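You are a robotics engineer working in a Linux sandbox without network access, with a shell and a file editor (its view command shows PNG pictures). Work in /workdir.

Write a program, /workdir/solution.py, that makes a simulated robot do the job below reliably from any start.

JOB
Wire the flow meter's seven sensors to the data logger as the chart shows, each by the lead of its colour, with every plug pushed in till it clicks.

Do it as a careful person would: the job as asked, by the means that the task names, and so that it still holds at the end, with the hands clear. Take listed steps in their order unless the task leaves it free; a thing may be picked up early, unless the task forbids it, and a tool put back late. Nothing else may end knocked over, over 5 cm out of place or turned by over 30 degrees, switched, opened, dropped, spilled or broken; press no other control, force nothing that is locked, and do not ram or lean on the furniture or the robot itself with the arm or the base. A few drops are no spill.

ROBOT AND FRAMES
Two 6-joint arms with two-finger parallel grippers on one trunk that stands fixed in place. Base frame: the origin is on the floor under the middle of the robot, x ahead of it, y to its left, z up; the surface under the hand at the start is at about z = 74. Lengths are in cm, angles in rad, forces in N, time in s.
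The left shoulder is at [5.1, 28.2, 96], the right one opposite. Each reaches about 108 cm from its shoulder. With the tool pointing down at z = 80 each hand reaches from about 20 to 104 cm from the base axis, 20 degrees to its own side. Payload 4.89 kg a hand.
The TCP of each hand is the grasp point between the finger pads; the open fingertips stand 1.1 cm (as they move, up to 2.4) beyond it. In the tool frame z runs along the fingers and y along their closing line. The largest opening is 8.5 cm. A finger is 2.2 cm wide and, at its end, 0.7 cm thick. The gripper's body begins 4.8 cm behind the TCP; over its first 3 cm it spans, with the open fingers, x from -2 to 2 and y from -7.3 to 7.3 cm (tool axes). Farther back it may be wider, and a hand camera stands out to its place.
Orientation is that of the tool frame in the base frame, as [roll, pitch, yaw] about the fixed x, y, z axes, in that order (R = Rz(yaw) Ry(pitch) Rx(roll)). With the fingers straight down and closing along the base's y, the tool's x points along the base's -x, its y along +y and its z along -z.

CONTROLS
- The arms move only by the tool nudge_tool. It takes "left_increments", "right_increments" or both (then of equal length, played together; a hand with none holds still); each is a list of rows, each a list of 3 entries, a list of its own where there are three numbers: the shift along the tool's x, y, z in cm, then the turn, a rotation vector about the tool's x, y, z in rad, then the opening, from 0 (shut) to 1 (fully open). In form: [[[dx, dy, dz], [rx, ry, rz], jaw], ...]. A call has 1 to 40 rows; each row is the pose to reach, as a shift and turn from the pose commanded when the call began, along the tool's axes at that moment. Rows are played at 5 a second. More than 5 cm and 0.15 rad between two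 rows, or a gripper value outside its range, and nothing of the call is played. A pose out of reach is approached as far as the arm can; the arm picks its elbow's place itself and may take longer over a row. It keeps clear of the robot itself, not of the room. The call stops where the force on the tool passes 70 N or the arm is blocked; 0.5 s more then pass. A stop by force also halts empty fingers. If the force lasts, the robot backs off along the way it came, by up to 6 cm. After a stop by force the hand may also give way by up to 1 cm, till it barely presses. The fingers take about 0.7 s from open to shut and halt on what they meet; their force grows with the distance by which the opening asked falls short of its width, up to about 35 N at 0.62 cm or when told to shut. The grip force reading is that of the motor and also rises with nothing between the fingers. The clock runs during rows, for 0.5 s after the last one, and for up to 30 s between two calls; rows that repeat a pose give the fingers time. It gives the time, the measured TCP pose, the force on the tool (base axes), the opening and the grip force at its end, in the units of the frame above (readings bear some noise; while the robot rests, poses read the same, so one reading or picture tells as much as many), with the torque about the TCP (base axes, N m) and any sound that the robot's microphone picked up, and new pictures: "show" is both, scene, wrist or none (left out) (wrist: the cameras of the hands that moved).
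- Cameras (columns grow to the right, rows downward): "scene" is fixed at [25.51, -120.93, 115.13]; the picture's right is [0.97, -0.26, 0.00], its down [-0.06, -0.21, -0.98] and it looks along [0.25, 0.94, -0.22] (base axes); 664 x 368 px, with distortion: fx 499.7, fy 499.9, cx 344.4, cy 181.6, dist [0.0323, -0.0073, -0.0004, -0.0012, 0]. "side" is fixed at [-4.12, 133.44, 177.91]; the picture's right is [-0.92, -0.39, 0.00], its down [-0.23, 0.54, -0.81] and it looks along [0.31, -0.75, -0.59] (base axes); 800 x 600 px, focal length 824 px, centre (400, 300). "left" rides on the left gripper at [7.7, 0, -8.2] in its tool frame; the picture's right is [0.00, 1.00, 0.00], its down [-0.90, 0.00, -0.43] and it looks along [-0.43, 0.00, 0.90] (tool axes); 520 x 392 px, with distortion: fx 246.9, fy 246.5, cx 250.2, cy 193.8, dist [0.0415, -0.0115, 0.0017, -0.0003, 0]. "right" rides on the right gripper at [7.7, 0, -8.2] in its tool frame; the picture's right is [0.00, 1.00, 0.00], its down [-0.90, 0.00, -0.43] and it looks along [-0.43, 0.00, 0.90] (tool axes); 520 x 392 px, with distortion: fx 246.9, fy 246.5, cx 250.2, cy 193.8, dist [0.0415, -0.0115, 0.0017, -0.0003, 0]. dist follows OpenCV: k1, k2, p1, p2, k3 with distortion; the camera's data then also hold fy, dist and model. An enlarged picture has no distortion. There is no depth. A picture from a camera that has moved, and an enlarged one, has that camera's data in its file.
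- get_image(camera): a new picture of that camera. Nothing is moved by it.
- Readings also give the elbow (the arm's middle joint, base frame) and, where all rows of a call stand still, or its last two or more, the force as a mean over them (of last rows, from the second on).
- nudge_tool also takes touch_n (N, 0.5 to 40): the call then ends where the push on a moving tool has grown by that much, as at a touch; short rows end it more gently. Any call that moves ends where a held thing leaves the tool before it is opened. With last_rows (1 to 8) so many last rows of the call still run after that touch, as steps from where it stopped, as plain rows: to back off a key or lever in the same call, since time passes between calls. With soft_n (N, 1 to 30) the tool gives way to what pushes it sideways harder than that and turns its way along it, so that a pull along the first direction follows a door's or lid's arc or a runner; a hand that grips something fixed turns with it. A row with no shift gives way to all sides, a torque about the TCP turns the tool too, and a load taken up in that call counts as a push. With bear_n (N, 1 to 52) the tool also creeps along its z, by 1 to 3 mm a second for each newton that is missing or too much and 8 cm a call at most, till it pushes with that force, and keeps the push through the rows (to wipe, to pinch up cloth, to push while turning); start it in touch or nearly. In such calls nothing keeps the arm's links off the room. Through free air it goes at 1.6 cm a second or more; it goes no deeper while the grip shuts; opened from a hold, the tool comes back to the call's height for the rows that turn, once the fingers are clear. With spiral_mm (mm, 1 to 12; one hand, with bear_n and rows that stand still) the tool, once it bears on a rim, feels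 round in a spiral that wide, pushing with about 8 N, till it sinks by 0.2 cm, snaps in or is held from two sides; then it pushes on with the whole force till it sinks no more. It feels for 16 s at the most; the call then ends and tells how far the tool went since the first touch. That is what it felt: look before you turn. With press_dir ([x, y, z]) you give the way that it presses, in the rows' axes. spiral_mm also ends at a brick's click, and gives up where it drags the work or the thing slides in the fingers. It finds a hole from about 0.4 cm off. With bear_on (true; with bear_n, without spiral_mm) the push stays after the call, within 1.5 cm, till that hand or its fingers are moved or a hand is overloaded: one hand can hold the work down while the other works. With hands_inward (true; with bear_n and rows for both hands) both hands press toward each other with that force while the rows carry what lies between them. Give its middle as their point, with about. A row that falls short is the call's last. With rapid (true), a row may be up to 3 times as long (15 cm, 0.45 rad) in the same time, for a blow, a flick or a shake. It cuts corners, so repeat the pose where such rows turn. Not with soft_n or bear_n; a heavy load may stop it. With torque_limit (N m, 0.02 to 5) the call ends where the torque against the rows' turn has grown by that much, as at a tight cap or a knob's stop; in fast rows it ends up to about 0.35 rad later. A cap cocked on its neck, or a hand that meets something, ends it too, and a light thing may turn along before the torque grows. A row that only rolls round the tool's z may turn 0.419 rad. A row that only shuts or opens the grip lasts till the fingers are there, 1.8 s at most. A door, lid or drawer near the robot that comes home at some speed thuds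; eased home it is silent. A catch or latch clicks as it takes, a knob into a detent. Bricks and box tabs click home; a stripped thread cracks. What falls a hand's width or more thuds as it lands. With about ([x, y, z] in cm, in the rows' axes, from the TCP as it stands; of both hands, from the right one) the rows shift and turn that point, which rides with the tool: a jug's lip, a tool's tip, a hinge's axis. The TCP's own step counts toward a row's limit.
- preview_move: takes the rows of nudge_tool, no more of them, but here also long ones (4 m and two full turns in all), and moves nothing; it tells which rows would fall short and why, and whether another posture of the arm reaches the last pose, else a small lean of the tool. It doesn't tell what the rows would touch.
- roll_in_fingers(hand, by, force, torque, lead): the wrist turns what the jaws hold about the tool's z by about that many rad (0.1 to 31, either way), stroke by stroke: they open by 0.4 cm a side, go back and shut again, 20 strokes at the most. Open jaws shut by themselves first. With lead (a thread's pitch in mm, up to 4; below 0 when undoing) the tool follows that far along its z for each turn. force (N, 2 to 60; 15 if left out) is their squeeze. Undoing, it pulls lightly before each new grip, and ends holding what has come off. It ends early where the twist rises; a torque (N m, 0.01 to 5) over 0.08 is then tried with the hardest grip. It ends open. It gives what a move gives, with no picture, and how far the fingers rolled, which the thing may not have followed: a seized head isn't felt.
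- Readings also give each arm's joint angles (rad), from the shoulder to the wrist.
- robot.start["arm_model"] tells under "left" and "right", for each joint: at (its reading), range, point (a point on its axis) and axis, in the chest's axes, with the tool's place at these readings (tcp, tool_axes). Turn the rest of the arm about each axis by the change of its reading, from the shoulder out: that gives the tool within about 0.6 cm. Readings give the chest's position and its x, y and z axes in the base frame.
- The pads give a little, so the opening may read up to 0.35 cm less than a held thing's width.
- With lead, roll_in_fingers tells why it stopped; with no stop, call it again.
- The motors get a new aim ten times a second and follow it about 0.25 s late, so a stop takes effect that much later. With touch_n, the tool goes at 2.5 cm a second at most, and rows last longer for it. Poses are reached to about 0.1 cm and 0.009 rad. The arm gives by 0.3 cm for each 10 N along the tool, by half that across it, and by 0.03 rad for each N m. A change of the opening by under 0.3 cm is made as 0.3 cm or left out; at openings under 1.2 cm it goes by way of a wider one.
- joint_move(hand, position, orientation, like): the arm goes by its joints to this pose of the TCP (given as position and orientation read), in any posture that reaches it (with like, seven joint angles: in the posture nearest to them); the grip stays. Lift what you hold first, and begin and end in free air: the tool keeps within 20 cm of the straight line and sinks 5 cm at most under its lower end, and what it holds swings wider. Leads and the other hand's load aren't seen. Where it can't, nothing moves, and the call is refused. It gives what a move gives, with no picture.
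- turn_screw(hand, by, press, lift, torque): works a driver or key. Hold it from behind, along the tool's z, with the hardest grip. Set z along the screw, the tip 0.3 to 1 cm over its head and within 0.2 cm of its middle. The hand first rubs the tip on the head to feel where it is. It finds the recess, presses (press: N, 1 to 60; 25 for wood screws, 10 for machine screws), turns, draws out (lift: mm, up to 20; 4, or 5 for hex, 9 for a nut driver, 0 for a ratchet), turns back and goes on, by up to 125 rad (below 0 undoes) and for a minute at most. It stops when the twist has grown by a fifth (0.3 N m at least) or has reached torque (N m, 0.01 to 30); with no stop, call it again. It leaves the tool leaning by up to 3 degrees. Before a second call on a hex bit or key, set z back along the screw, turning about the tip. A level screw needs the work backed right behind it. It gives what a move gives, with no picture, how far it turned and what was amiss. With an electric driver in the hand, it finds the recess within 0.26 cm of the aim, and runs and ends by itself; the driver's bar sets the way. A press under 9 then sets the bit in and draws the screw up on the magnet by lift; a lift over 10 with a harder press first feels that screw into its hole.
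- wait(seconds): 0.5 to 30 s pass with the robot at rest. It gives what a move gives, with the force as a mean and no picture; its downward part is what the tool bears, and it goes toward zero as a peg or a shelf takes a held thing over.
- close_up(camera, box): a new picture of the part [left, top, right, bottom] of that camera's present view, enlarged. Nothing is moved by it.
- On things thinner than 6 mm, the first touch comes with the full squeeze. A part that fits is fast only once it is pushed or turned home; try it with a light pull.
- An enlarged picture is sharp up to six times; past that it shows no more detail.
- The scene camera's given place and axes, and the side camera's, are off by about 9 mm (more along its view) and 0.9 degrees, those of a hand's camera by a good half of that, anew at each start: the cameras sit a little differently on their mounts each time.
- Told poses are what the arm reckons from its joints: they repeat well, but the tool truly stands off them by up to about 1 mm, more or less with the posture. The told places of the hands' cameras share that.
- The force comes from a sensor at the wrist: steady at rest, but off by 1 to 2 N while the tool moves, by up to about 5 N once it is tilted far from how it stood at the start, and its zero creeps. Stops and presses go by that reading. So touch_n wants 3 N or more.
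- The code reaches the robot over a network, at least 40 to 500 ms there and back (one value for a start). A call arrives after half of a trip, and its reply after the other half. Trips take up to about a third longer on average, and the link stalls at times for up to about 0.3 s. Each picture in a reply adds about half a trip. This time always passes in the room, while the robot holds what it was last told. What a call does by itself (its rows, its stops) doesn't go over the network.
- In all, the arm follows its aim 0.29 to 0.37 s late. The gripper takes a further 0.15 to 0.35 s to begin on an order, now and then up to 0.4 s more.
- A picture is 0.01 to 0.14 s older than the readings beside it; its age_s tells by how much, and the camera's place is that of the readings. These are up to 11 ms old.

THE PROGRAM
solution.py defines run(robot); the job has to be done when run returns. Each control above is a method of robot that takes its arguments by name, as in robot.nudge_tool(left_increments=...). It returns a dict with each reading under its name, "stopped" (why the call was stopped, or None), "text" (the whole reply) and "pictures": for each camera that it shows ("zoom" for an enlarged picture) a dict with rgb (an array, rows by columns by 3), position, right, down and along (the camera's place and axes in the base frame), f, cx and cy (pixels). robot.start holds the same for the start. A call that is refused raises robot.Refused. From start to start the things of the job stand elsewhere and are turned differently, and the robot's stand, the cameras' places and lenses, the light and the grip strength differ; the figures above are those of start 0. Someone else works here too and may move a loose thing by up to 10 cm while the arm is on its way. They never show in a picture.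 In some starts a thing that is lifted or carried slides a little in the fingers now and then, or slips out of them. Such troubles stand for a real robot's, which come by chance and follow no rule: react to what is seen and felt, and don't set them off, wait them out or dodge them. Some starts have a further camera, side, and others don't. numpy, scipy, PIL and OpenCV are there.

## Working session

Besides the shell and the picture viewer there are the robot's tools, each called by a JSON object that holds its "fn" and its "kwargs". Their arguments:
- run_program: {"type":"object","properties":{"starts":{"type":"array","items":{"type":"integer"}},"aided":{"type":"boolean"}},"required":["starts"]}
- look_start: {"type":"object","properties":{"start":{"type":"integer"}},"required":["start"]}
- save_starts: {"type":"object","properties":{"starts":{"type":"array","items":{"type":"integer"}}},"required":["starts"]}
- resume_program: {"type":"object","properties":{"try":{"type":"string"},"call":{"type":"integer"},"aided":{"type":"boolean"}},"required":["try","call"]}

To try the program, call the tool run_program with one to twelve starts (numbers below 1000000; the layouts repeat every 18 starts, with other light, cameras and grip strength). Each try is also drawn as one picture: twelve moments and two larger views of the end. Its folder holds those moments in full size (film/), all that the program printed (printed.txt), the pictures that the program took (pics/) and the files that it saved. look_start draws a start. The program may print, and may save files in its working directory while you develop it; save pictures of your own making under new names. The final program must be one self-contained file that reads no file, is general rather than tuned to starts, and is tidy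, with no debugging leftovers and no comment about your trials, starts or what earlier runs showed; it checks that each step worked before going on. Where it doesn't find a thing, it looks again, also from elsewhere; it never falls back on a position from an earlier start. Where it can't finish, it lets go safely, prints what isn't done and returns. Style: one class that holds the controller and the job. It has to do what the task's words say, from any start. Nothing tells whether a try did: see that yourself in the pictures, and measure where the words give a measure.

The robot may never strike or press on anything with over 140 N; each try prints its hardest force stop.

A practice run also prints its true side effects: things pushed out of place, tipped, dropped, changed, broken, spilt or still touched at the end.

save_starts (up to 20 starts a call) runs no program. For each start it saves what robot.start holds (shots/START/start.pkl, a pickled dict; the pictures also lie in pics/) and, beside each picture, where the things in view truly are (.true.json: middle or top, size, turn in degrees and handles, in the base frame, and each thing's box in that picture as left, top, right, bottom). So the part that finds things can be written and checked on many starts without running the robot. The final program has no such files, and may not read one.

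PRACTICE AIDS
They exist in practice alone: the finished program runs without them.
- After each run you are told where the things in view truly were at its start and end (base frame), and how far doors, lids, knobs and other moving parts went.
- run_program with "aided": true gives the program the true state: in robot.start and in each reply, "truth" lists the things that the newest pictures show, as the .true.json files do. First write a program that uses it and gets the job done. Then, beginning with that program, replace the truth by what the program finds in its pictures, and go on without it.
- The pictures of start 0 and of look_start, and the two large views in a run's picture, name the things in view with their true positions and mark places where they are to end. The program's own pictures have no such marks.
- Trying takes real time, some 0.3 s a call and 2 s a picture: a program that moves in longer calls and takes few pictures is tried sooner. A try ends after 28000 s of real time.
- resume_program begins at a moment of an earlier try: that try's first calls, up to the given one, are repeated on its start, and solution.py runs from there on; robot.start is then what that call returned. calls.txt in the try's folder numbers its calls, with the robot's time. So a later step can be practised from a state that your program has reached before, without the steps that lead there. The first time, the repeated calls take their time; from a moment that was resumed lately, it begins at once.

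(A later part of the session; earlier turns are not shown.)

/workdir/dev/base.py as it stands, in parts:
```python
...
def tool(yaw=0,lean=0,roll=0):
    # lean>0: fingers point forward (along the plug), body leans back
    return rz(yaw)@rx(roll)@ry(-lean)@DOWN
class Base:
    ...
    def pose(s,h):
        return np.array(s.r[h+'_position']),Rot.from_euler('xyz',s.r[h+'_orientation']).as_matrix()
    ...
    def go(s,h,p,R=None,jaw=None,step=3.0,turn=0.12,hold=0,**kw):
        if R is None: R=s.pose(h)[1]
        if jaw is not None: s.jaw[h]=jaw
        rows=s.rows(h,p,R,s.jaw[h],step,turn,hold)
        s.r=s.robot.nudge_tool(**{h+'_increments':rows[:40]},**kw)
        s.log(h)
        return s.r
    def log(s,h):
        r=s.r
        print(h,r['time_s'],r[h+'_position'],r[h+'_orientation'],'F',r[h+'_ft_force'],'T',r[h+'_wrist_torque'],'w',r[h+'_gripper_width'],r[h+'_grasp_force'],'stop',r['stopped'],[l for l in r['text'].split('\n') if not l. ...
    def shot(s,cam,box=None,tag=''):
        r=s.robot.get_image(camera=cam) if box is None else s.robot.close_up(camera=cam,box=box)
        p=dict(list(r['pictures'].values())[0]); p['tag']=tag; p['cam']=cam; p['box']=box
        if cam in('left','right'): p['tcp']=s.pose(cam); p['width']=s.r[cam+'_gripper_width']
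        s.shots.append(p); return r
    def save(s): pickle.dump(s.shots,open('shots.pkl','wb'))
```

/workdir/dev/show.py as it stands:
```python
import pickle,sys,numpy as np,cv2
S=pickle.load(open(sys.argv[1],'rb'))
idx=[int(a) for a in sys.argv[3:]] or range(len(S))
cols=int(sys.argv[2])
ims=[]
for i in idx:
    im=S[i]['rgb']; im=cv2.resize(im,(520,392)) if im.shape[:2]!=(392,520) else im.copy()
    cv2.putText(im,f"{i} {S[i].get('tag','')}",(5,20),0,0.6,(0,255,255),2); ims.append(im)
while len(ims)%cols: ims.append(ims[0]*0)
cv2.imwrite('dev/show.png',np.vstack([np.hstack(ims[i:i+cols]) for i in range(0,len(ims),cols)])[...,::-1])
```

View /workdir/dev/show.png

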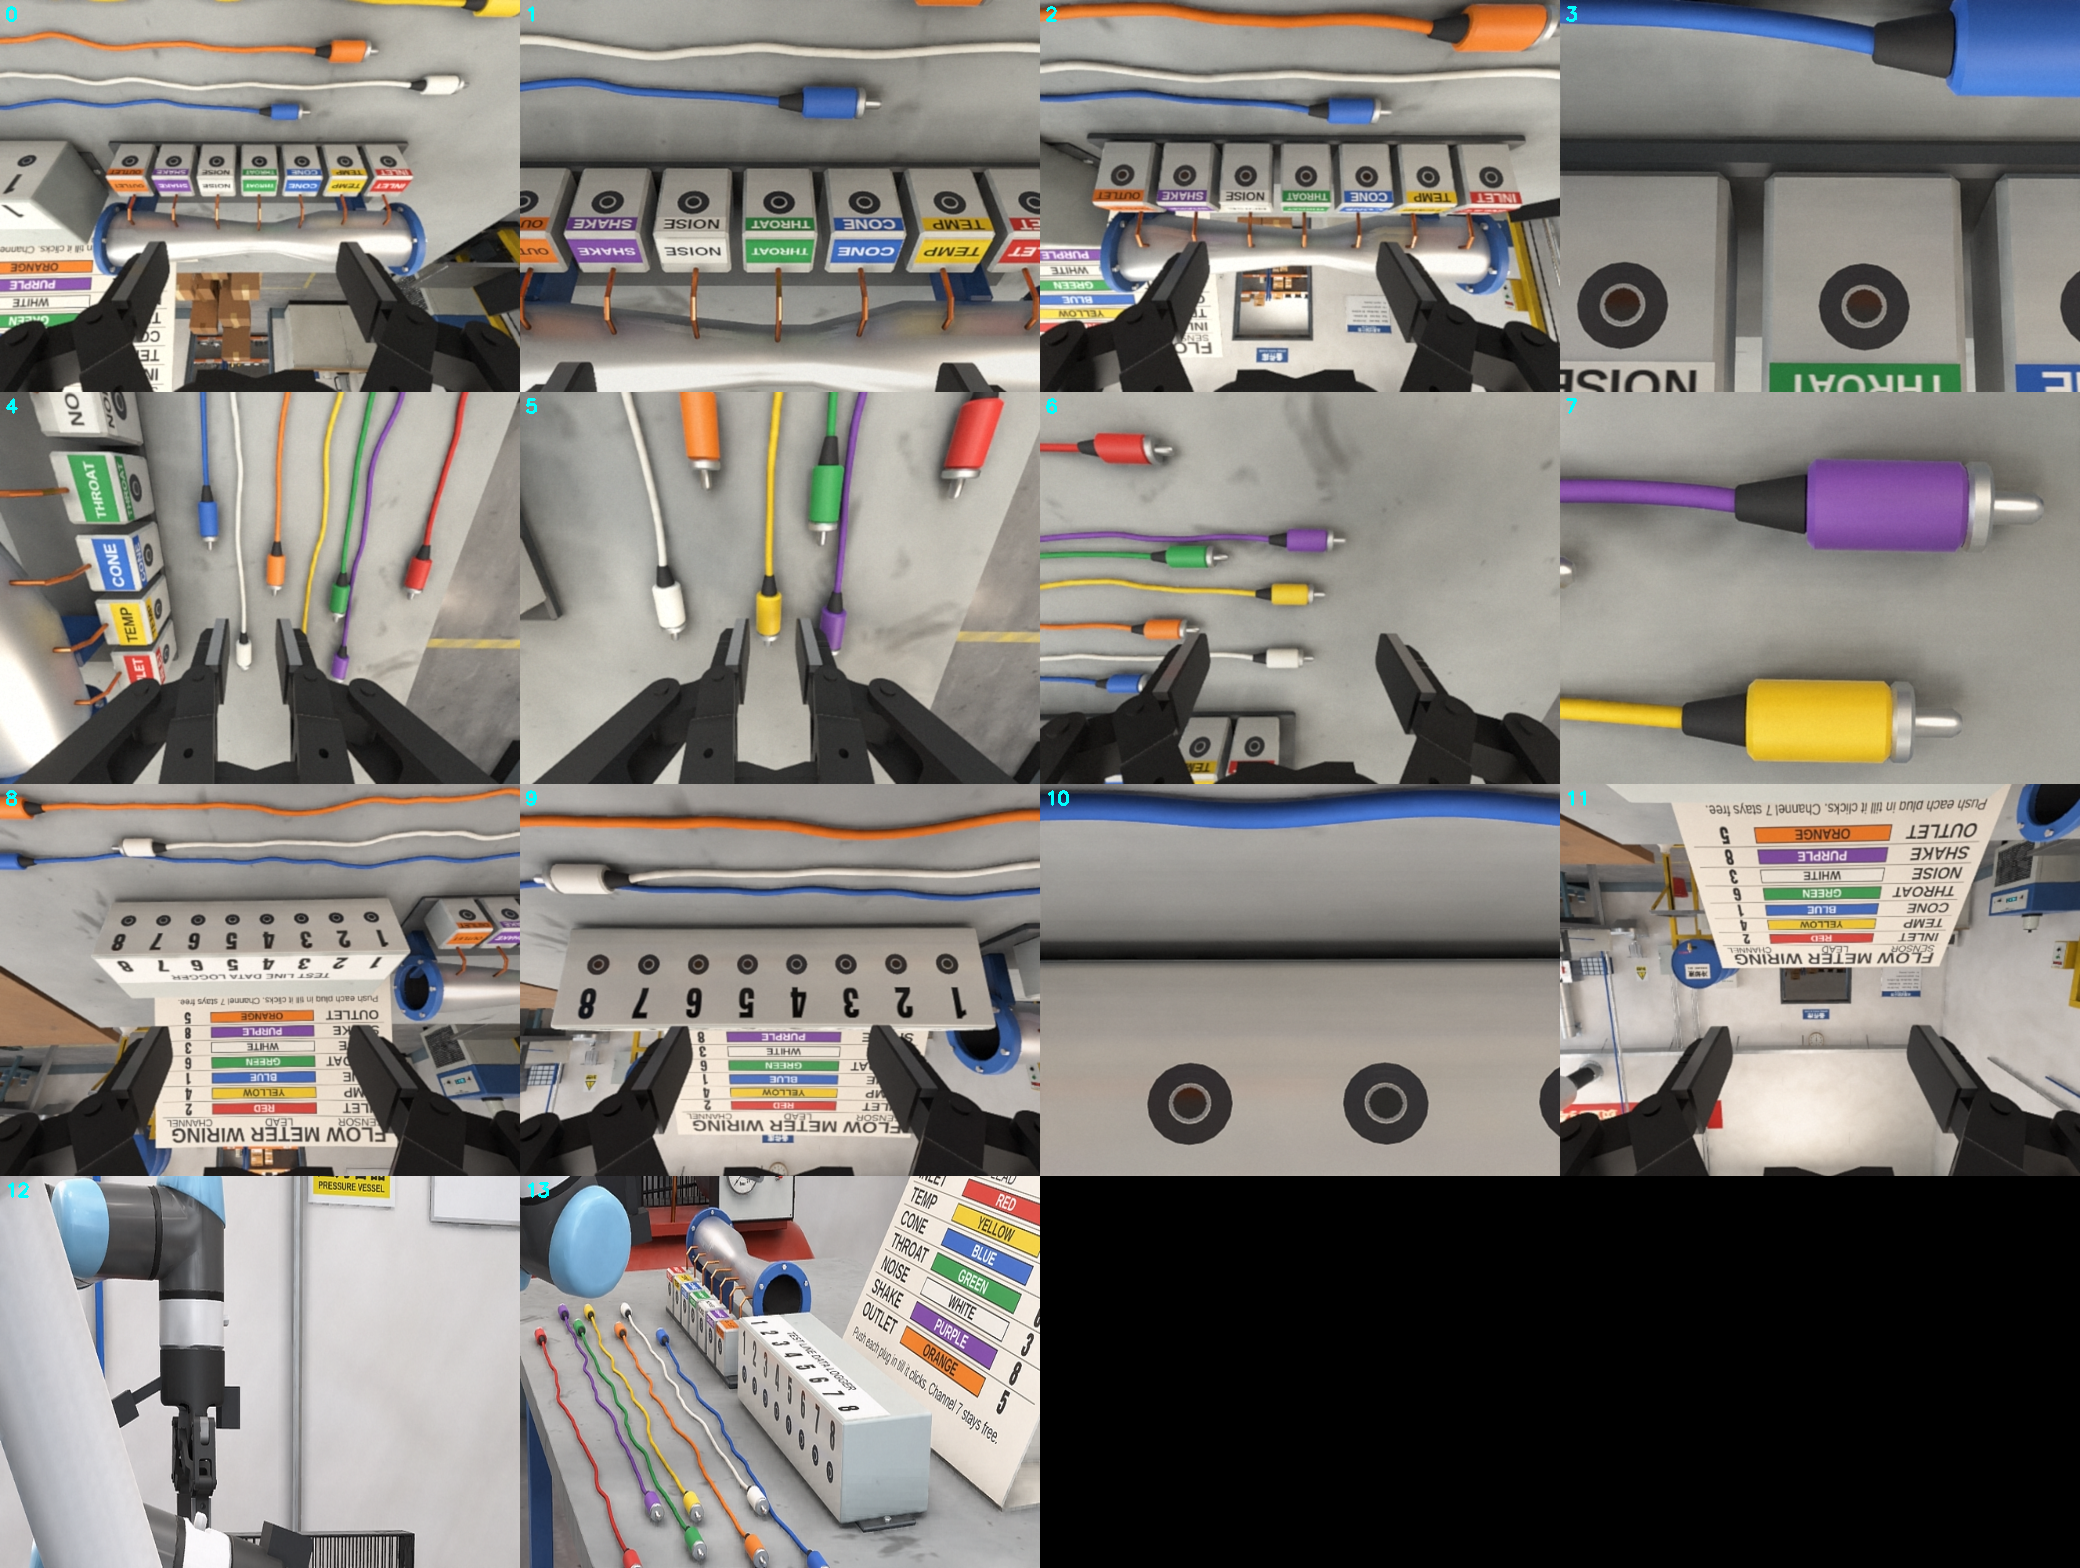

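```bash
cd /workdir; cat > dev/geo.py <<'E'
import numpy as np, cv2, pickle
def rays(p,uv):
    uv=np.array(uv,float).reshape(-1,2)
    K=np.array([[p['f'],0,p['cx']],[0,p.get('fy',p['f']),p['cy']],[0,0,1]])
    n=cv2.undistortPoints(uv.reshape(-1,1,2),K,np.array(p.get('dist',np.zeros(5)),float)).reshape(-1,2)
    d=n[:,:1]*p['right']+n[:,1:]*p['down']+p['along']
    return d/np.linalg.norm(d,axis=1,keepdims=True)
def onz(p,uv,z):
    d=rays(p,uv); return p['position']+d*((z-p['position'][2])/d[:,2])[:,None]
def onx(p,uv,x):
    d=rays(p,uv); return p['position']+d*((x-p['position'][0])/d[:,0])[:,None]
def tri(obs):
    A=0;b=0
    for p,uv in obs:
        d=rays(p,uv)[0]; M=np.eye(3)-np.outer(d,d); A=A+M; b=b+M@p['position']
    return np.linalg.solve(A,b)
E
python3 - <<'E'
import sys; sys.path.insert(0,'dev')
from geo import *
np.set_printoptions(precision=2,suppress=True)
S=pickle.load(open('runs/002_start0/shots.pkl','rb'))
a=[(130,161),(174,161),(216,161),(259,161),(302,160),(345,160),(389,160)]
b=[(82,175),(144,175),(205,175),(266,175),(327,175),(389,175),(451,175)]
for u,v in zip(a,b): print(tri([(S[0],u),(S[2],v)]))
a=[(128,136),(163,136),(198,135),(232,135),(267,134),(301,134),(335,133),(370,133)]
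b=[(78,180),(129,180),(178,180),(227,180),(276,180),(326,180),(376,180),(427,180)]
for u,v in zip(a,b): print(tri([(S[8],u),(S[9],v)]))
print('plug',onz(S[7],[(122,326),(187,328),(332,328),(352,328),(402,329),(260,288),(260,368),(370,316),(370,343)],74.75))
print('logger top',tri([(S[8],(90,168)),(S[9],(31,244))]),tri([(S[8],(409,163)),(S[9],(471,243))]))
print('logger bot',tri([(S[8],(108,119)),(S[9],(52,146))]),tri([(S[8],(389,115)),(S[9],(452,143))]))
print('box top',tri([(S[0],(241,177)),(S[2],(241,207))]), 'plate',tri([(S[0],(108,144)),(S[2],(48,136))]),tri([(S[0],(409,143)),(S[2],(485,137))]))
print('flange',tri([(S[0],(97,232)),(S[2],(62,250))]))
for i in (3,10): print(S[i]['f'],S[i]['position'])
print(onx(S[3],[(304,305),(259,305),(349,305),(282,305),(326,305),(287,305),(321,305)],70.5))
print(onx(S[10],[(150,320),(108,320),(192,320),(129,320),(169,320),(345,320)],69))
E
```

```text
[68.03  9.85 77.75]
[68.03 14.26 77.73]
[68.11 18.59 77.68]
[68.15 23.05 77.65]
[67.98 27.46 77.69]
[68.02 31.89 77.67]
[68.15 36.37 77.6 ]
[ 67.83 -27.71  77.62]
[ 67.88 -23.83  77.57]
[ 67.68 -19.88  77.6 ]
[ 67.76 -16.05  77.55]
[ 67.63 -12.13  77.56]
[67.7  -8.23 77.52]
[67.54 -4.45 77.55]
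[67.63 -0.53 77.5 ]
plug [[55.05 37.07 74.75]
 [55.08 38.21 74.75]
 [55.08 40.76 74.75]
 [55.08 41.12 74.75]
 [55.1  42.   74.75]
 [54.3  39.49 74.75]
 [55.89 39.5  74.75]
 [54.84 41.42 74.75]
 [55.38 41.45 74.75]]
logger top [ 67.24 -29.89  82.53] [67.09  1.68 82.26]
logger bot [ 68.38 -30.87  74.49] [68.38  2.73 74.  ]
box top [67.79 21.25 80.11] plate [68.93  6.14 74.3 ] [68.87 40.01 74.3 ]
flange [73.41  5.64 82.95]
988.2 [50.83 21.93 83.06]
988.2 [ 48.83 -14.2   83.01]
[[70.5  23.21 77.  ]
 [70.5  22.28 77.  ]
 [70.5  24.15 76.99]
 [70.5  22.76 77.  ]
 [70.5  23.67 76.99]
 [70.5  22.86 77.  ]
 [70.5  23.57 77.  ]]
[[ 69.   -16.12  77.25]
 [ 69.   -17.01  77.25]
 [ 69.   -15.23  77.24]
 [ 69.   -16.57  77.25]
 [ 69.   -15.72  77.24]
 [ 69.   -11.99  77.22]]
```

```bash
cd /workdir; python3 - <<'E'
import json,glob
print([ [t['centre'][2] for t in json.load(open(f'shots/{s}/pics/000_scene.true.json'))['things'] if 'plug' in t['name']][0] for s in range(18)])
E
cat > dev/e2.py <<'E'
def run(robot):
    b=Base(robot)
    t=time.time()
    h='left'
    b.go(h,[55,50,80],tool(np.pi/2,0),jaw=0.3,hold=2)
    b.go(h,[55,50,77.2],hold=2)
    b.go(h,[55,50,75.7],step=0.1,touch_n=4)
    b.r=robot.wait(seconds=0.5); b.log(h)
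    b.go(h,[55,50,78],tool(np.pi/2,0),jaw=0.17,hold=3)
    b.go(h,[55,50,77.2],hold=2)
    b.go(h,[55,50,75.7],step=0.1,touch_n=4)
    b.r=robot.wait(seconds=0.5); b.log(h)
    L=0.25
    b.go(h,[55,50,79],tool(np.pi/2,L),jaw=0.3,hold=3)
    b.go(h,[55,50,77.4],hold=2)
    b.go(h,[55,50,75.7],step=0.1,touch_n=4)
    b.r=robot.wait(seconds=0.5); b.log(h)
    b.go(h,[55,50,83],tool(np.pi/2,L))
    b.go(h,[54.8,39.2,81],tool(np.pi/2,L),jaw=0.3); b.shot(h)
    b.go(h,[54.8,39.2,76.7],tool(np.pi/2,L),step=1,hold=2); b.shot(h)
    b.go(h,[54.8,39.2,76.7],jaw=0); b.shot(h)
    b.go(h,[54.8,39.2,81],tool(np.pi/2,L),step=1); b.shot(h); b.shot(h,[190,130,320,228]); b.shot('side',[150,250,500,512])
    b.go(h,[56,33,84],tool(0,L),step=1); b.shot(h); b.shot('side',[150,250,500,512])
    b.go(h,[62,31.9,79.7],tool(0,L),step=1); b.shot(h); b.shot(h,[190,130,320,228])
    b.go(h,[64.5,31.9,79.7],tool(0,L),step=1); b.shot(h); b.shot(h,[190,130,320,228]); b.shot('side',[150,250,500,512])
    b.save()
    print(time.time()-t)
E
cat dev/base.py dev/e2.py > solution.py
```

```text
[74.7, 74.7, 74.7, 74.7, 74.7, 74.7, 74.7, 74.7, 74.7, 74.7, 74.7, 74.7, 74.7, 74.7, 74.7, 74.7, 74.7, 74.7]
```

{"fn": "run_program", "kwargs": {"starts": [0]}}

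```text
start 0: the program ran to its end; ended at 40 s after 33 calls; force stops 0; side effects: flow yellow lead a is still touched; picture: runs/003_start0/film.png
truly, at the start (base frame, cm): red lead middle [45.5, -1.7, 74.2]; red plug middle [45.6, 30.3, 74.7], turned 180.0 degrees; red plug middle [45.3, -33.7, 74.7], turned 0.0 degrees; yellow lead middle [54.3, 7.6, 74.2]; yellow plug middle [54.8, 39.5, 74.7], turned 179.0 degrees; yellow plug middle [53.9, -24.4, 74.7], turned -1.0 degrees; blue lead middle [62.8, -6.4, 74.2]; blue plug middle [63.5, 25.6, 74.7], turned 179.0 degrees; blue plug middle [62.1, -38.4, 74.7], turned -1.0 degrees; green lead middle [52.0, 0.7, 74.2]; green plug middle [52.0, 32.7, 74.7], turned -180.0 degrees; green plug middle [52.1, -31.3, 74.7], turned 0.0 degrees; white lead middle [60.8, 7.0, 74.2]; white plug middle [60.8, 39.0, 74.7], turned 180.0 degrees; white plug middle [60.8, -25.0, 74.7], turned 0.0 degrees; purple lead middle [50.4, 8.6, 74.2]
truly, at the end (base frame, cm): red lead middle [45.5, -1.7, 74.2]; red plug middle [45.6, 30.3, 74.7], turned 180.0 degrees; red plug middle [45.3, -33.7, 74.7], turned 0.0 degrees; yellow lead middle [53.8, 7.4, 74.8]; yellow plug middle [64.7, 32.0, 77.7], turned 91.0 degrees; yellow plug middle [53.9, -24.1, 74.7], turned -1.0 degrees; blue lead middle [62.8, -6.4, 74.2]; blue plug middle [63.5, 25.6, 74.7], turned 179.0 degrees; blue plug middle [62.1, -38.4, 74.7], turned -1.0 degrees; green lead middle [51.9, 0.7, 74.2]; green plug middle [52.0, 32.7, 74.7], turned 180.0 degrees; green plug middle [52.1, -31.3, 74.7], turned 0.0 degrees; white lead middle [60.8, 7.0, 74.2]; white plug middle [60.8, 39.0, 74.7], turned 180.0 degrees; white plug middle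 [60.8, -25.0, 74.7], turned 0.0 degrees; purple lead middle [50.4, 8.6, 74.2]
ft 17.4 [54.98, 49.99, 79.03] [3.14, 0.246, -1.571] F [-1.0, 0.0, -0.7] T [0.01, -0.12, -0.04] w 2.52 0.1 stop None ["left joints allow a turn about the tool's z of: [4.189, -1.745]"]
left 18.8 [55.0, 49.98, 77.41] [3.14, 0.246, -1.571] F [-0.9, 0.3, 0.1] T [-0.05, -0.13, -0.03] w 2.52 0.0 stop None ["left joints allow a turn about the tool's z of: [4.189, -1.745]"]
left 21.5 [55.01, 50.0, 76.62] [3.14, 0.244, -1.571] F [-0.7, 0.0, 0.3] T [-0.03, -0.09, -0.02] w 2.52 0.0 stop stopped in row 10 (left hand): the force on the tool changed by as much as was asked; the commanded pose now lies on the row's line, as far along as the tool got ["left joints allow a turn about the tool's z of: [4.189, -1.745]", "stopped in row 10 (left hand): the force on the tool changed by as much as was asked; the commanded pose now lies on the row's line, as far along as the tool got"]
left 22.6 [55.01, 50.0, 76.62] [3.14, 0.246, -1.571] F [-1.0, 0.2, 0.0] T [-0.03, -0.13, -0.03] w 2.52 0.1 stop None []
left 24.1 [54.99, 49.99, 82.97] [-3.14, 0.253, -1.571] F [-0.6, -0.2, -0.9] T [0.05, -0.07, -0.03] w 2.52 0.0 stop None ["left joints allow a turn about the tool's z of: [4.189, -1.745]"]
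left 25.6 [54.79, 39.21, 80.97] [3.14, 0.251, -1.571] F [-1.0, 0.3, -0.6] T [-0.03, -0.12, -0.04] w 2.52 0.0 stop None ["left joints allow a turn about the tool's z of: [4.538, -1.571]"]
left 27.9 [54.83, 39.23, 76.76] [-3.141, 0.249, -1.571] F [-0.9, -0.3, 0.3] T [0.02, -0.12, -0.02] w 2.52 0.1 stop None ["left joints allow a turn about the tool's z of: [4.538, -1.571]"]
left 29.4 [54.82, 39.23, 76.76] [3.14, 0.248, -1.573] F [-2.1, 0.1, 2.8] T [0.01, -0.15, -0.04] w 1.4 34.6 stop None ["left joints allow a turn about the tool's z of: [4.538, -1.571]"]
left 31.3 [54.74, 39.15, 80.91] [-3.142, 0.248, -1.562] F [-0.8, 0.0, -1.1] T [0.02, -0.1, -0.03] w 1.4 35.2 stop None ["left joints allow a turn about the tool's z of: [4.538, -1.571]"]
left 35.4 [55.96, 32.98, 84.03] [3.14, 0.251, 3.136] F [0.3, -0.4, -0.6] T [0.03, 0.02, 0.03] w 1.4 34.1 stop None ["left joints allow a turn about the tool's z of: [2.967, -3.142]"]
left 38.1 [62.09, 31.88, 79.63] [3.14, 0.251, 3.138] F [-0.4, -0.2, 0.4] T [0.0, -0.03, 0.02] w 1.4 34.7 stop None ["left joints allow a turn about the tool's z of: [2.967, -2.967]"]
left 39.8 [64.46, 31.9, 79.76] [3.14, 0.249, -3.137] F [-0.6, -0.1, 0.1] T [-0.01, -0.07, 0.02] w 1.4 34.4 stop None ["left joints allow a turn about the tool's z of: [2.967, -2.967]"]
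49.61799097061157
```

```bash
cd /workdir; head -9 runs/003_start0/printed.txt | cut -c1-150; python3 dev/show.py runs/003_start0/shots.pkl 3 1 3 4 5 7 8 9 11 12
```

```text
left 3.9 [55.0, 50.01, 80.03] [3.138, 0.002, -1.571] F [0.1, 0.1, 0.0] T [0.0, 0.02, 0.01] w 2.52 0.1 stop None ["left joints allow a turn about the t
left 5.2 [55.04, 49.99, 77.18] [3.138, 0.002, -1.573] F [-0.7, 0.0, 0.1] T [0.0, -0.09, 0.0] w 2.52 0.0 stop None ["left joints allow a turn about the
left 7.8 [55.04, 49.98, 76.43] [3.138, 0.002, -1.573] F [-0.2, -0.3, 0.5] T [0.05, -0.04, 0.01] w 2.56 0.1 stop stopped in row 10 (left hand): the for
left 8.9 [55.04, 49.98, 76.43] [3.138, 0.002, -1.573] F [-0.5, -0.2, 0.4] T [0.04, -0.07, 0.01] w 2.52 0.1 stop None []
left 10.4 [54.92, 50.02, 78.01] [-3.136, 0.0, -1.572] F [0.0, 0.1, -0.7] T [-0.01, 0.0, 0.0] w 1.44 0.1 stop None ["left joints allow a turn about the
left 11.8 [55.05, 49.97, 77.22] [-3.136, 0.0, -1.572] F [-0.6, -0.3, 0.4] T [0.05, -0.09, 0.01] w 1.44 0.2 stop None ["left joints allow a turn about 
left 14.4 [55.04, 50.0, 76.45] [-3.136, 0.0, -1.572] F [0.3, -0.5, 1.2] T [0.08, 0.09, 0.02] w 1.44 0.1 stop stopped in row 10 (left hand): the force 
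left 15.5 [55.05, 50.0, 76.45] [-3.136, 0.0, -1.572] F [0.3, -0.7, 0.0] T [0.09, 0.05, 0.01] w 1.44 0.0 stop None []
left 17.4 [54.98, 49.99, 79.03] [3.14, 0.246, -1.571] F [-1.0, 0.0, -0.7] T [0.01, -0.12, -0.04] w 2.52 0.1 stop None ["left joints allow a turn about
```

View /workdir/dev/show.png

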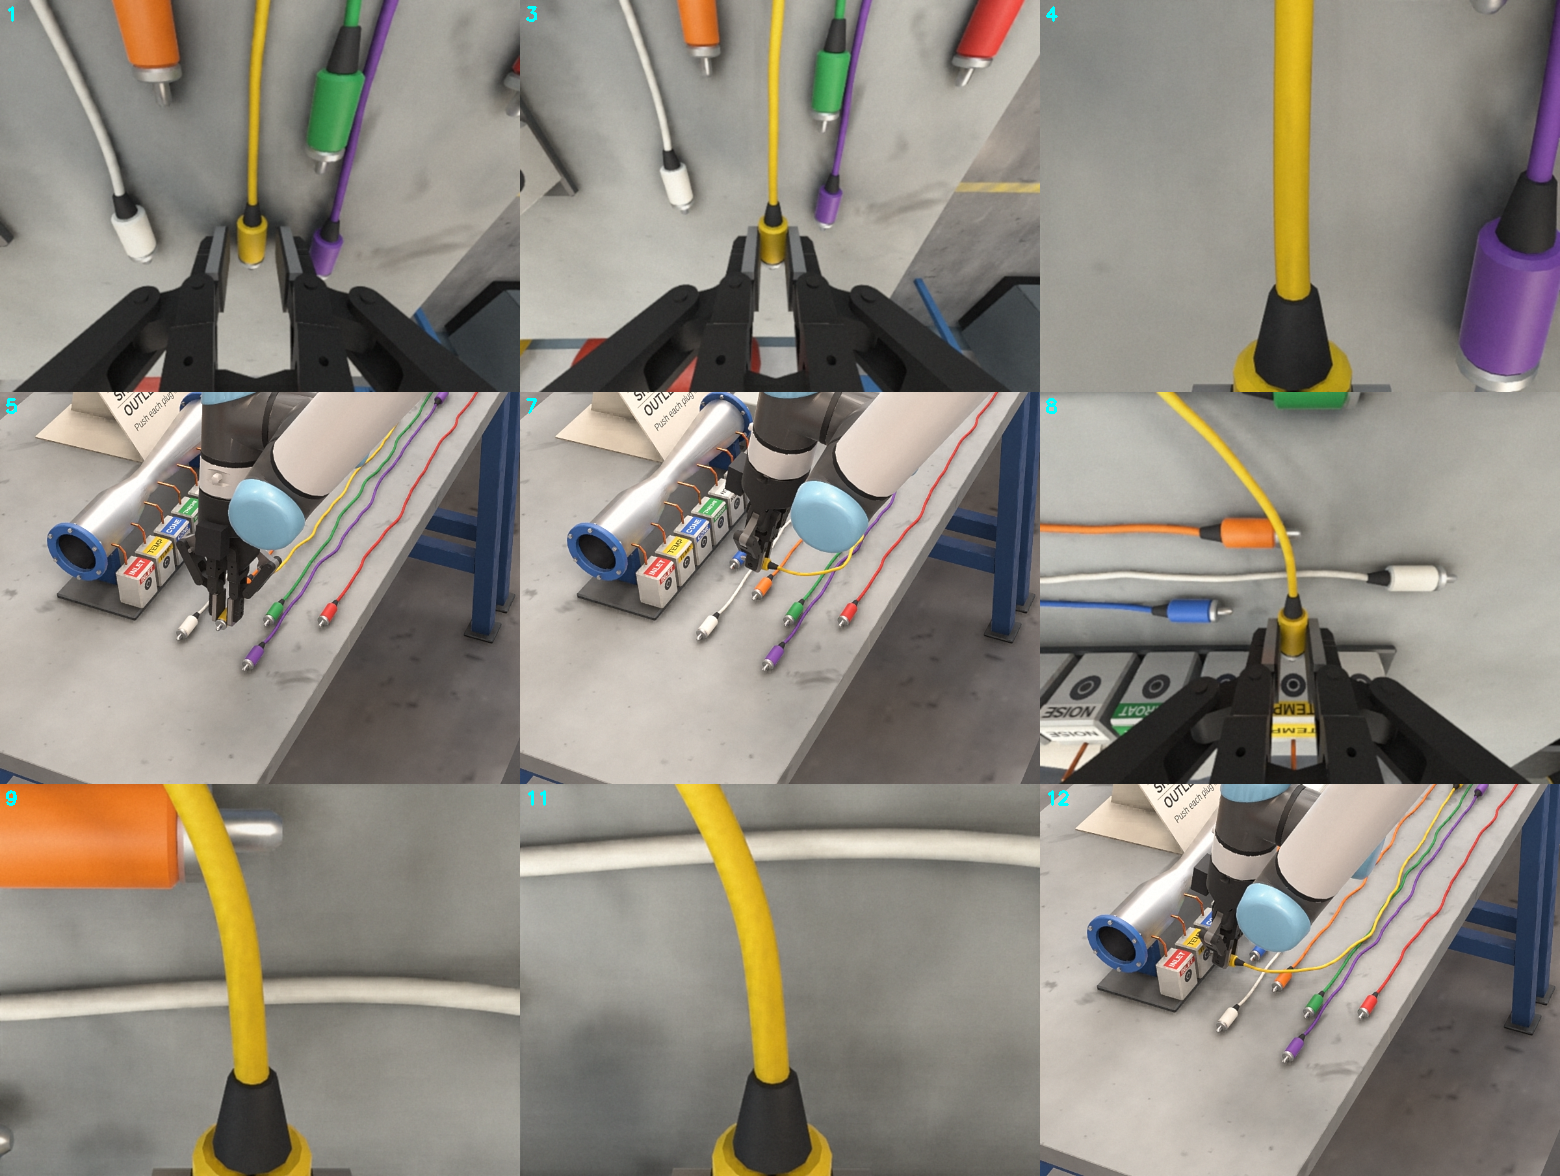

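```bash
cd /workdir; tail -5 runs/003_start0/calls.txt; sed -i "s/if not l.startswith(('left_','right_','time_s','chest'))/if not l.startswith(('left_','right_','time_s','chest','left joints','right joints','stopped in'))/" dev/base.py; cat > dev/e3.py <<'E'
def run(robot):
    b=Base.__new__(Base); b.robot=robot; b.shots=[]; b.jaw={'left':0,'right':1}
    b.r=robot.wait(seconds=0.5)
    t=time.time()
    h='left'; L=0.25; Z=[195,215,315,305]
    b.shot(h,Z)
    b.go(h,[68,31.9,79.7],tool(0,L),step=0.15,touch_n=4); b.shot(h,Z)
    b.r=robot.wait(seconds=0.5); b.log(h)
    p,R=b.pose(h)
    b.r=robot.nudge_tool(left_increments=[[[0,0,0],[0,0,0],0]]*5,bear_n=30,spiral_mm=5,press_dir=(R.T@[1,0,0]).tolist()); b.log(h); print(b.r.keys(), b.r['text'])
    b.shot(h,Z)
    b.r=robot.wait(seconds=0.5); b.log(h)
    p,R=b.pose(h)
    b.go(h,p,R,jaw=0.3); b.shot(h,Z)
    b.go(h,p+[-2,0,6],R); b.shot(h); b.shot(h,[190,130,320,260])
    b.save()
    print(time.time()-t)
E
cat dev/base.py dev/e3.py > solution.py
```

```text
29 38.4 s close_up
30 39.8 s nudge_tool
31 39.9 s get_image
32 40.1 s close_up
33 40.3 s close_up
```

{"fn": "resume_program", "kwargs": {"try": "runs/003_start0", "call": 33}}

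```text
start 0: the program ran to its end; ended at 58 s after 13 calls; force stops 0; side effects: none; picture: runs/004_start0/film.png
truly, at the start (base frame, cm): red lead middle [45.5, -1.7, 74.2]; red plug middle [45.6, 30.3, 74.7], turned 180.0 degrees; red plug middle [45.3, -33.7, 74.7], turned 0.0 degrees; yellow lead middle [54.3, 7.6, 74.2]; yellow plug middle [54.8, 39.5, 74.7], turned 179.0 degrees; yellow plug middle [53.9, -24.4, 74.7], turned -1.0 degrees; blue lead middle [62.8, -6.4, 74.2]; blue plug middle [63.5, 25.6, 74.7], turned 179.0 degrees; blue plug middle [62.1, -38.4, 74.7], turned -1.0 degrees; green lead middle [52.0, 0.7, 74.2]; green plug middle [52.0, 32.7, 74.7], turned -180.0 degrees; green plug middle [52.1, -31.3, 74.7], turned 0.0 degrees; white lead middle [60.8, 7.0, 74.2]; white plug middle [60.8, 39.0, 74.7], turned 180.0 degrees; white plug middle [60.8, -25.0, 74.7], turned 0.0 degrees; purple lead middle [50.4, 8.6, 74.2]
truly, at the end (base frame, cm): red lead middle [45.5, -1.7, 74.2]; red plug middle [45.6, 30.3, 74.7], turned 180.0 degrees; red plug middle [45.3, -33.7, 74.7], turned 0.0 degrees; yellow lead middle [54.3, 7.4, 74.9]; yellow plug middle [65.9, 32.0, 77.7], turned 85.0 degrees; yellow plug middle [53.9, -24.1, 74.7], turned -1.0 degrees; blue lead middle [62.8, -6.4, 74.2]; blue plug middle [63.5, 25.6, 74.7], turned 179.0 degrees; blue plug middle [62.1, -38.4, 74.7], turned -1.0 degrees; green lead middle [51.9, 0.7, 74.2]; green plug middle [52.0, 32.7, 74.7], turned 180.0 degrees; green plug middle [52.1, -31.3, 74.7], turned 0.0 degrees; white lead middle [60.8, 7.0, 74.2]; white plug middle [60.8, 39.0, 74.7], turned 180.0 degrees; white plug middle [60.8, -25.0, 74.7], turned 0.0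 degrees; purple lead middle [50.4, 8.6, 74.2]
he row's line, as far along as the tool got []
left 45.0 [65.07, 31.92, 79.7] [3.14, 0.243, -3.136] F [-0.5, -0.7, -2.9] T [0.07, 0.01, 0.04] w 1.4 34.4 stop None []
left 52.9 [65.83, 31.91, 79.76] [-3.138, 0.199, -3.122] F [-5.6, 0.4, 2.5] T [0.06, 0.1, 0.04] w 1.4 34.5 stop stopped in row 5 (left hand): it sank and bears again, or is held from two sides; the commanded pose is now the measured one ['the left tool went since the first touch: [0.65, -0.01, 0.07]', 'heard: snap']
dict_keys(['stopped', 'text', 'time_s', 'left_position', 'left_orientation', 'left_ft_force', 'left_mean force', 'left_wrist_torque', 'left_gripper_width', 'left_grasp_force', 'left_joint angles', 'left_elbow', 'right_position', 'right_orientation', 'right_ft_force', 'right_mean force', 'right_wrist_torque', 'right_gripper_width', 'right_grasp_force', 'right_joint angles', 'right_elbow', "left joints allow a turn about the tool's z of", 'the left tool went since the first touch', 'chest position', 'chest axes', 'heard', 'stopped in row 5 (left hand)', 'pictures']) time_s: 52.9
left_position: [65.83, 31.91, 79.76]
left_orientation: [-3.138, 0.199, -3.122]
left_ft_force: [-5.6, 0.4, 2.5]
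left_mean force: [-9.62, -0.31, 0.23]
left_wrist_torque: [0.06, 0.1, 0.04]
left_gripper_width: 1.4
left_grasp_force: 34.5
left_joint angles: [-0.061, 0.518, 0.0, 1.981, 2.697, 1.559, -0.042]
left_elbow: [27.09, 42.58, 132.9]
right_position: [50.25, -24.89, 108.99]
right_orientation: [-3.142, 0.0, -3.142]
right_ft_force: [-0.5, -0.1, 0.2]
right_mean force: [-0.16, 0.14, 0.35]
right_wrist_torque: [0.0, -0.07, 0.0]
right_gripper_width: 8.51
right_grasp_force: 0.1
right_joint angles: [0.084, -0.079, 0.0, 1.78, 1.702, 1.571, 0.082]
right_elbow: [2.7, -41.6, 138.4]
left joints allow a turn about the tool's z of: [2.967, -2.967]
the left tool went since the first touch: [0.65, -0.01, 0.07]
chest position: [-0.02, 0.01, 96.0]
chest axes: [[1.0, -0.0001, 0.0002], [0.0001, 1.0, 0.0], [-0.0002, 0.0, 1.0]]
heard: snap
stopped in row 5 (left hand): it sank and bears again, or is held from two sides; the commanded pose is now the measured one
left 54.2 [65.83, 31.91, 79.76] [-3.138, 0.199, -3.122] F [-4.7, 0.6, 1.9] T [0.06, 0.14, 0.04] w 1.4 34.7 stop None []
left 56.0 [65.83, 31.92, 79.77] [-3.136, 0.199, -3.122] F [0.4, -0.2, 0.3] T [0.01, 0.07, 0.01] w 2.56 0.1 stop None []
left 57.5 [63.87, 31.89, 85.73] [-3.136, 0.201, -3.122] F [0.5, -0.8, -0.3] T [0.1, 0.07, 0.03] w 2.56 0.1 stop None []
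30.392914295196533
```

```bash
cd /workdir; head -2 runs/004_start0/printed.txt | cut -c1-250; python3 dev/show.py runs/004_start0/shots.pkl 3
```

```text
left 43.7 [65.1, 31.92, 79.68] [3.14, 0.246, -3.136] F [1.2, -0.7, -1.5] T [0.07, -0.07, 0.03] w 1.4 34.5 stop stopped in row 7 (left hand): the force on the tool changed by as much as was asked; the commanded pose now lies on the row's line, as far 
left 45.0 [65.07, 31.92, 79.7] [3.14, 0.243, -3.136] F [-0.5, -0.7, -2.9] T [0.07, 0.01, 0.04] w 1.4 34.4 stop None []
```

View /workdir/dev/show.png

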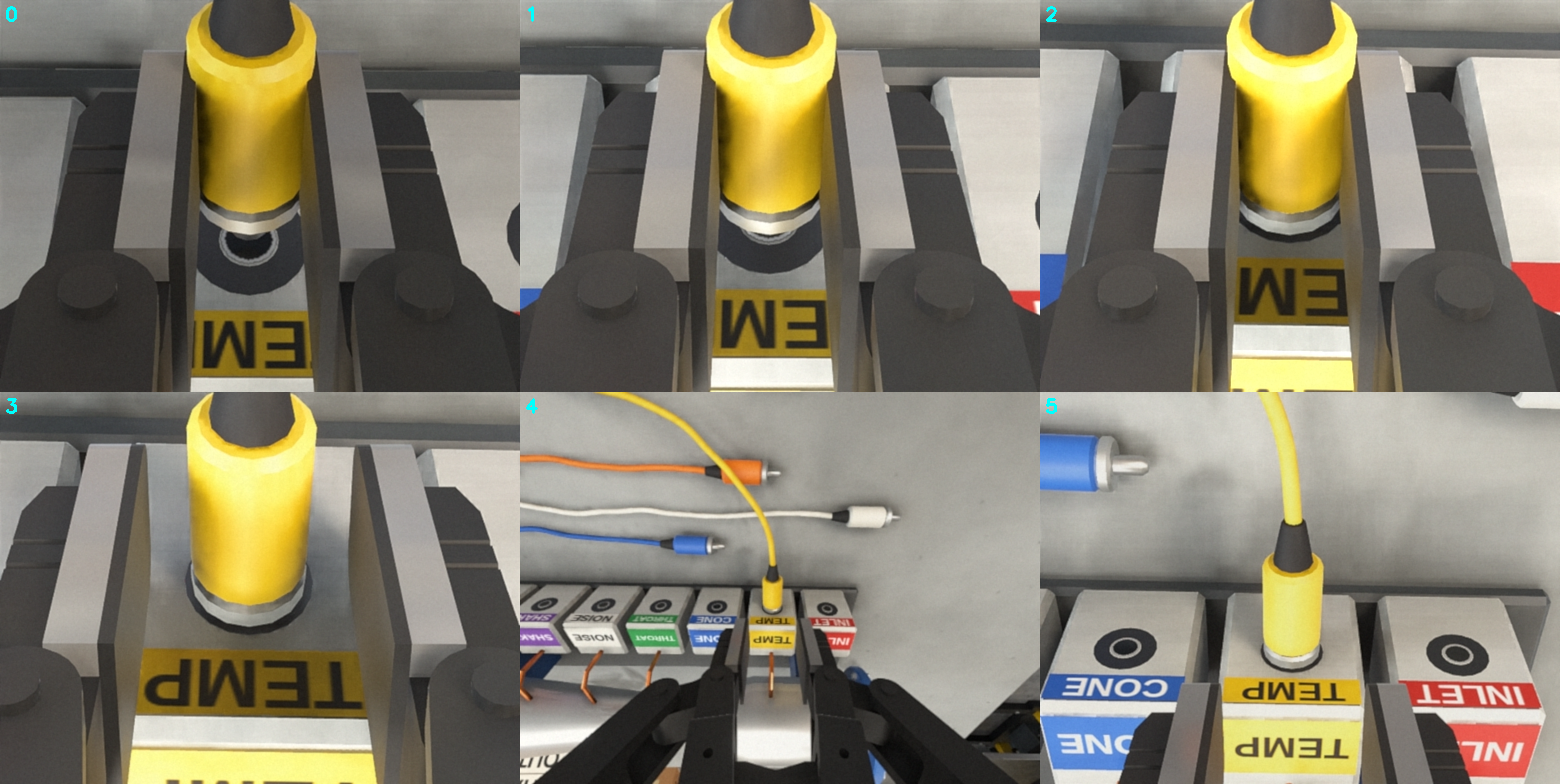

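```bash
cd /workdir; cat > dev/t_ortho.py <<'E'
import pickle,sys,numpy as np,cv2
sys.path.insert(0,'dev')
def project(p,P):
    q=(np.asarray(P,float)-p['position'])@np.array([p['right'],p['down'],p['along']]).T
    z=np.maximum(q[...,2],1e-3); x=q[...,0]/z; y=q[...,1]/z
    k1,k2,p1,p2,k3=p.get('dist',np.zeros(5)); r=np.minimum(x*x+y*y,3); g=1+k1*r+k2*r*r+k3*r**3
    return np.stack([p['f']*(x*g+2*p1*x*y+p2*(r+2*x*x))+p['cx'],p.get('fy',p['f'])*(y*g+p1*(r+2*y*y)+2*p2*x*y)+p['cy']],-1)
import json
out=[];H={}
for s in range(18):
    d=pickle.load(open(f'shots/{s}/start.pkl','rb'))
    for c in('left','right'):
        p=d['pictures'][c]; im=p['rgb']
        for t in json.load(open(f'shots/{s}/pics/000_{c}.true.json'))['things']:
            if 'plug' in t['name'] and 'box' in t:
                u,v=project(p,t['centre'])
                if 15<u<505 and 15<v<230:
                    u,v=int(round(u)),int(round(v))
                    tab=np.median(im[v-14:v+14,u-14:u+14].reshape(-1,3),0)
                    big=cv2.resize(im[v-14:v+15,u-14:u+15],None,fx=3,fy=3,interpolation=cv2.INTER_CUBIC)
                    if t['name']=='white plug': out.append(big)
                    H.setdefault(t['name'],[]).append(tab)
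while len(out)%12: out.append(out[0]*0)
cv2.imwrite('dev/show.png',np.vstack([np.hstack(out[i:i+12]) for i in range(0,len(out),12)])[...,::-1])
T=np.array(H['red plug']); print(T.astype(int).tolist())
E
python3 dev/t_ortho.py; python3 -c "import torch" ; python3 -c "import sklearn"; python3 -c "import numba"; which gcc; fc-list | head -3
```

```text
[[161, 139, 135], [167, 128, 126], [183, 158, 158], [166, 139, 144], [179, 170, 165], [150, 143, 157], [139, 110, 115], [148, 127, 122], [154, 121, 119], [210, 186, 190], [125, 117, 120], [141, 118, 109], [157, 129, 121], [187, 167, 164], [200, 191, 192], [187, 166, 159], [177, 145, 139], [165, 152, 155], [123, 111, 118], [164, 118, 124], [163, 144, 145], [130, 125, 126], [178, 171, 173], [126, 110, 109], [176, 159, 156], [169, 95, 99], [158, 138, 139], [150, 97, 99], [190, 175, 182], [153, 137, 143], [189, 159, 155], [185, 172, 169], [157, 140, 145], [161, 156, 164]]Traceback (most recent call last):
  File "<string>", line 1, in <module>
    import torch
ModuleNotFoundError: No module named 'torch'
Traceback (most recent call last):
  File "<string>", line 1, in <module>
    import sklearn
ModuleNotFoundError: No module named 'sklearn'
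Traceback (most recent call last):
  File "<string>", line 1, in <module>
    import numba
ModuleNotFoundError: No module named 'numba'
which: no gcc in (/usr/local/sbin:/usr/local/bin:/usr/sbin:/usr/bin:/sbin:/bin)
bash: fc-list: command not found
```

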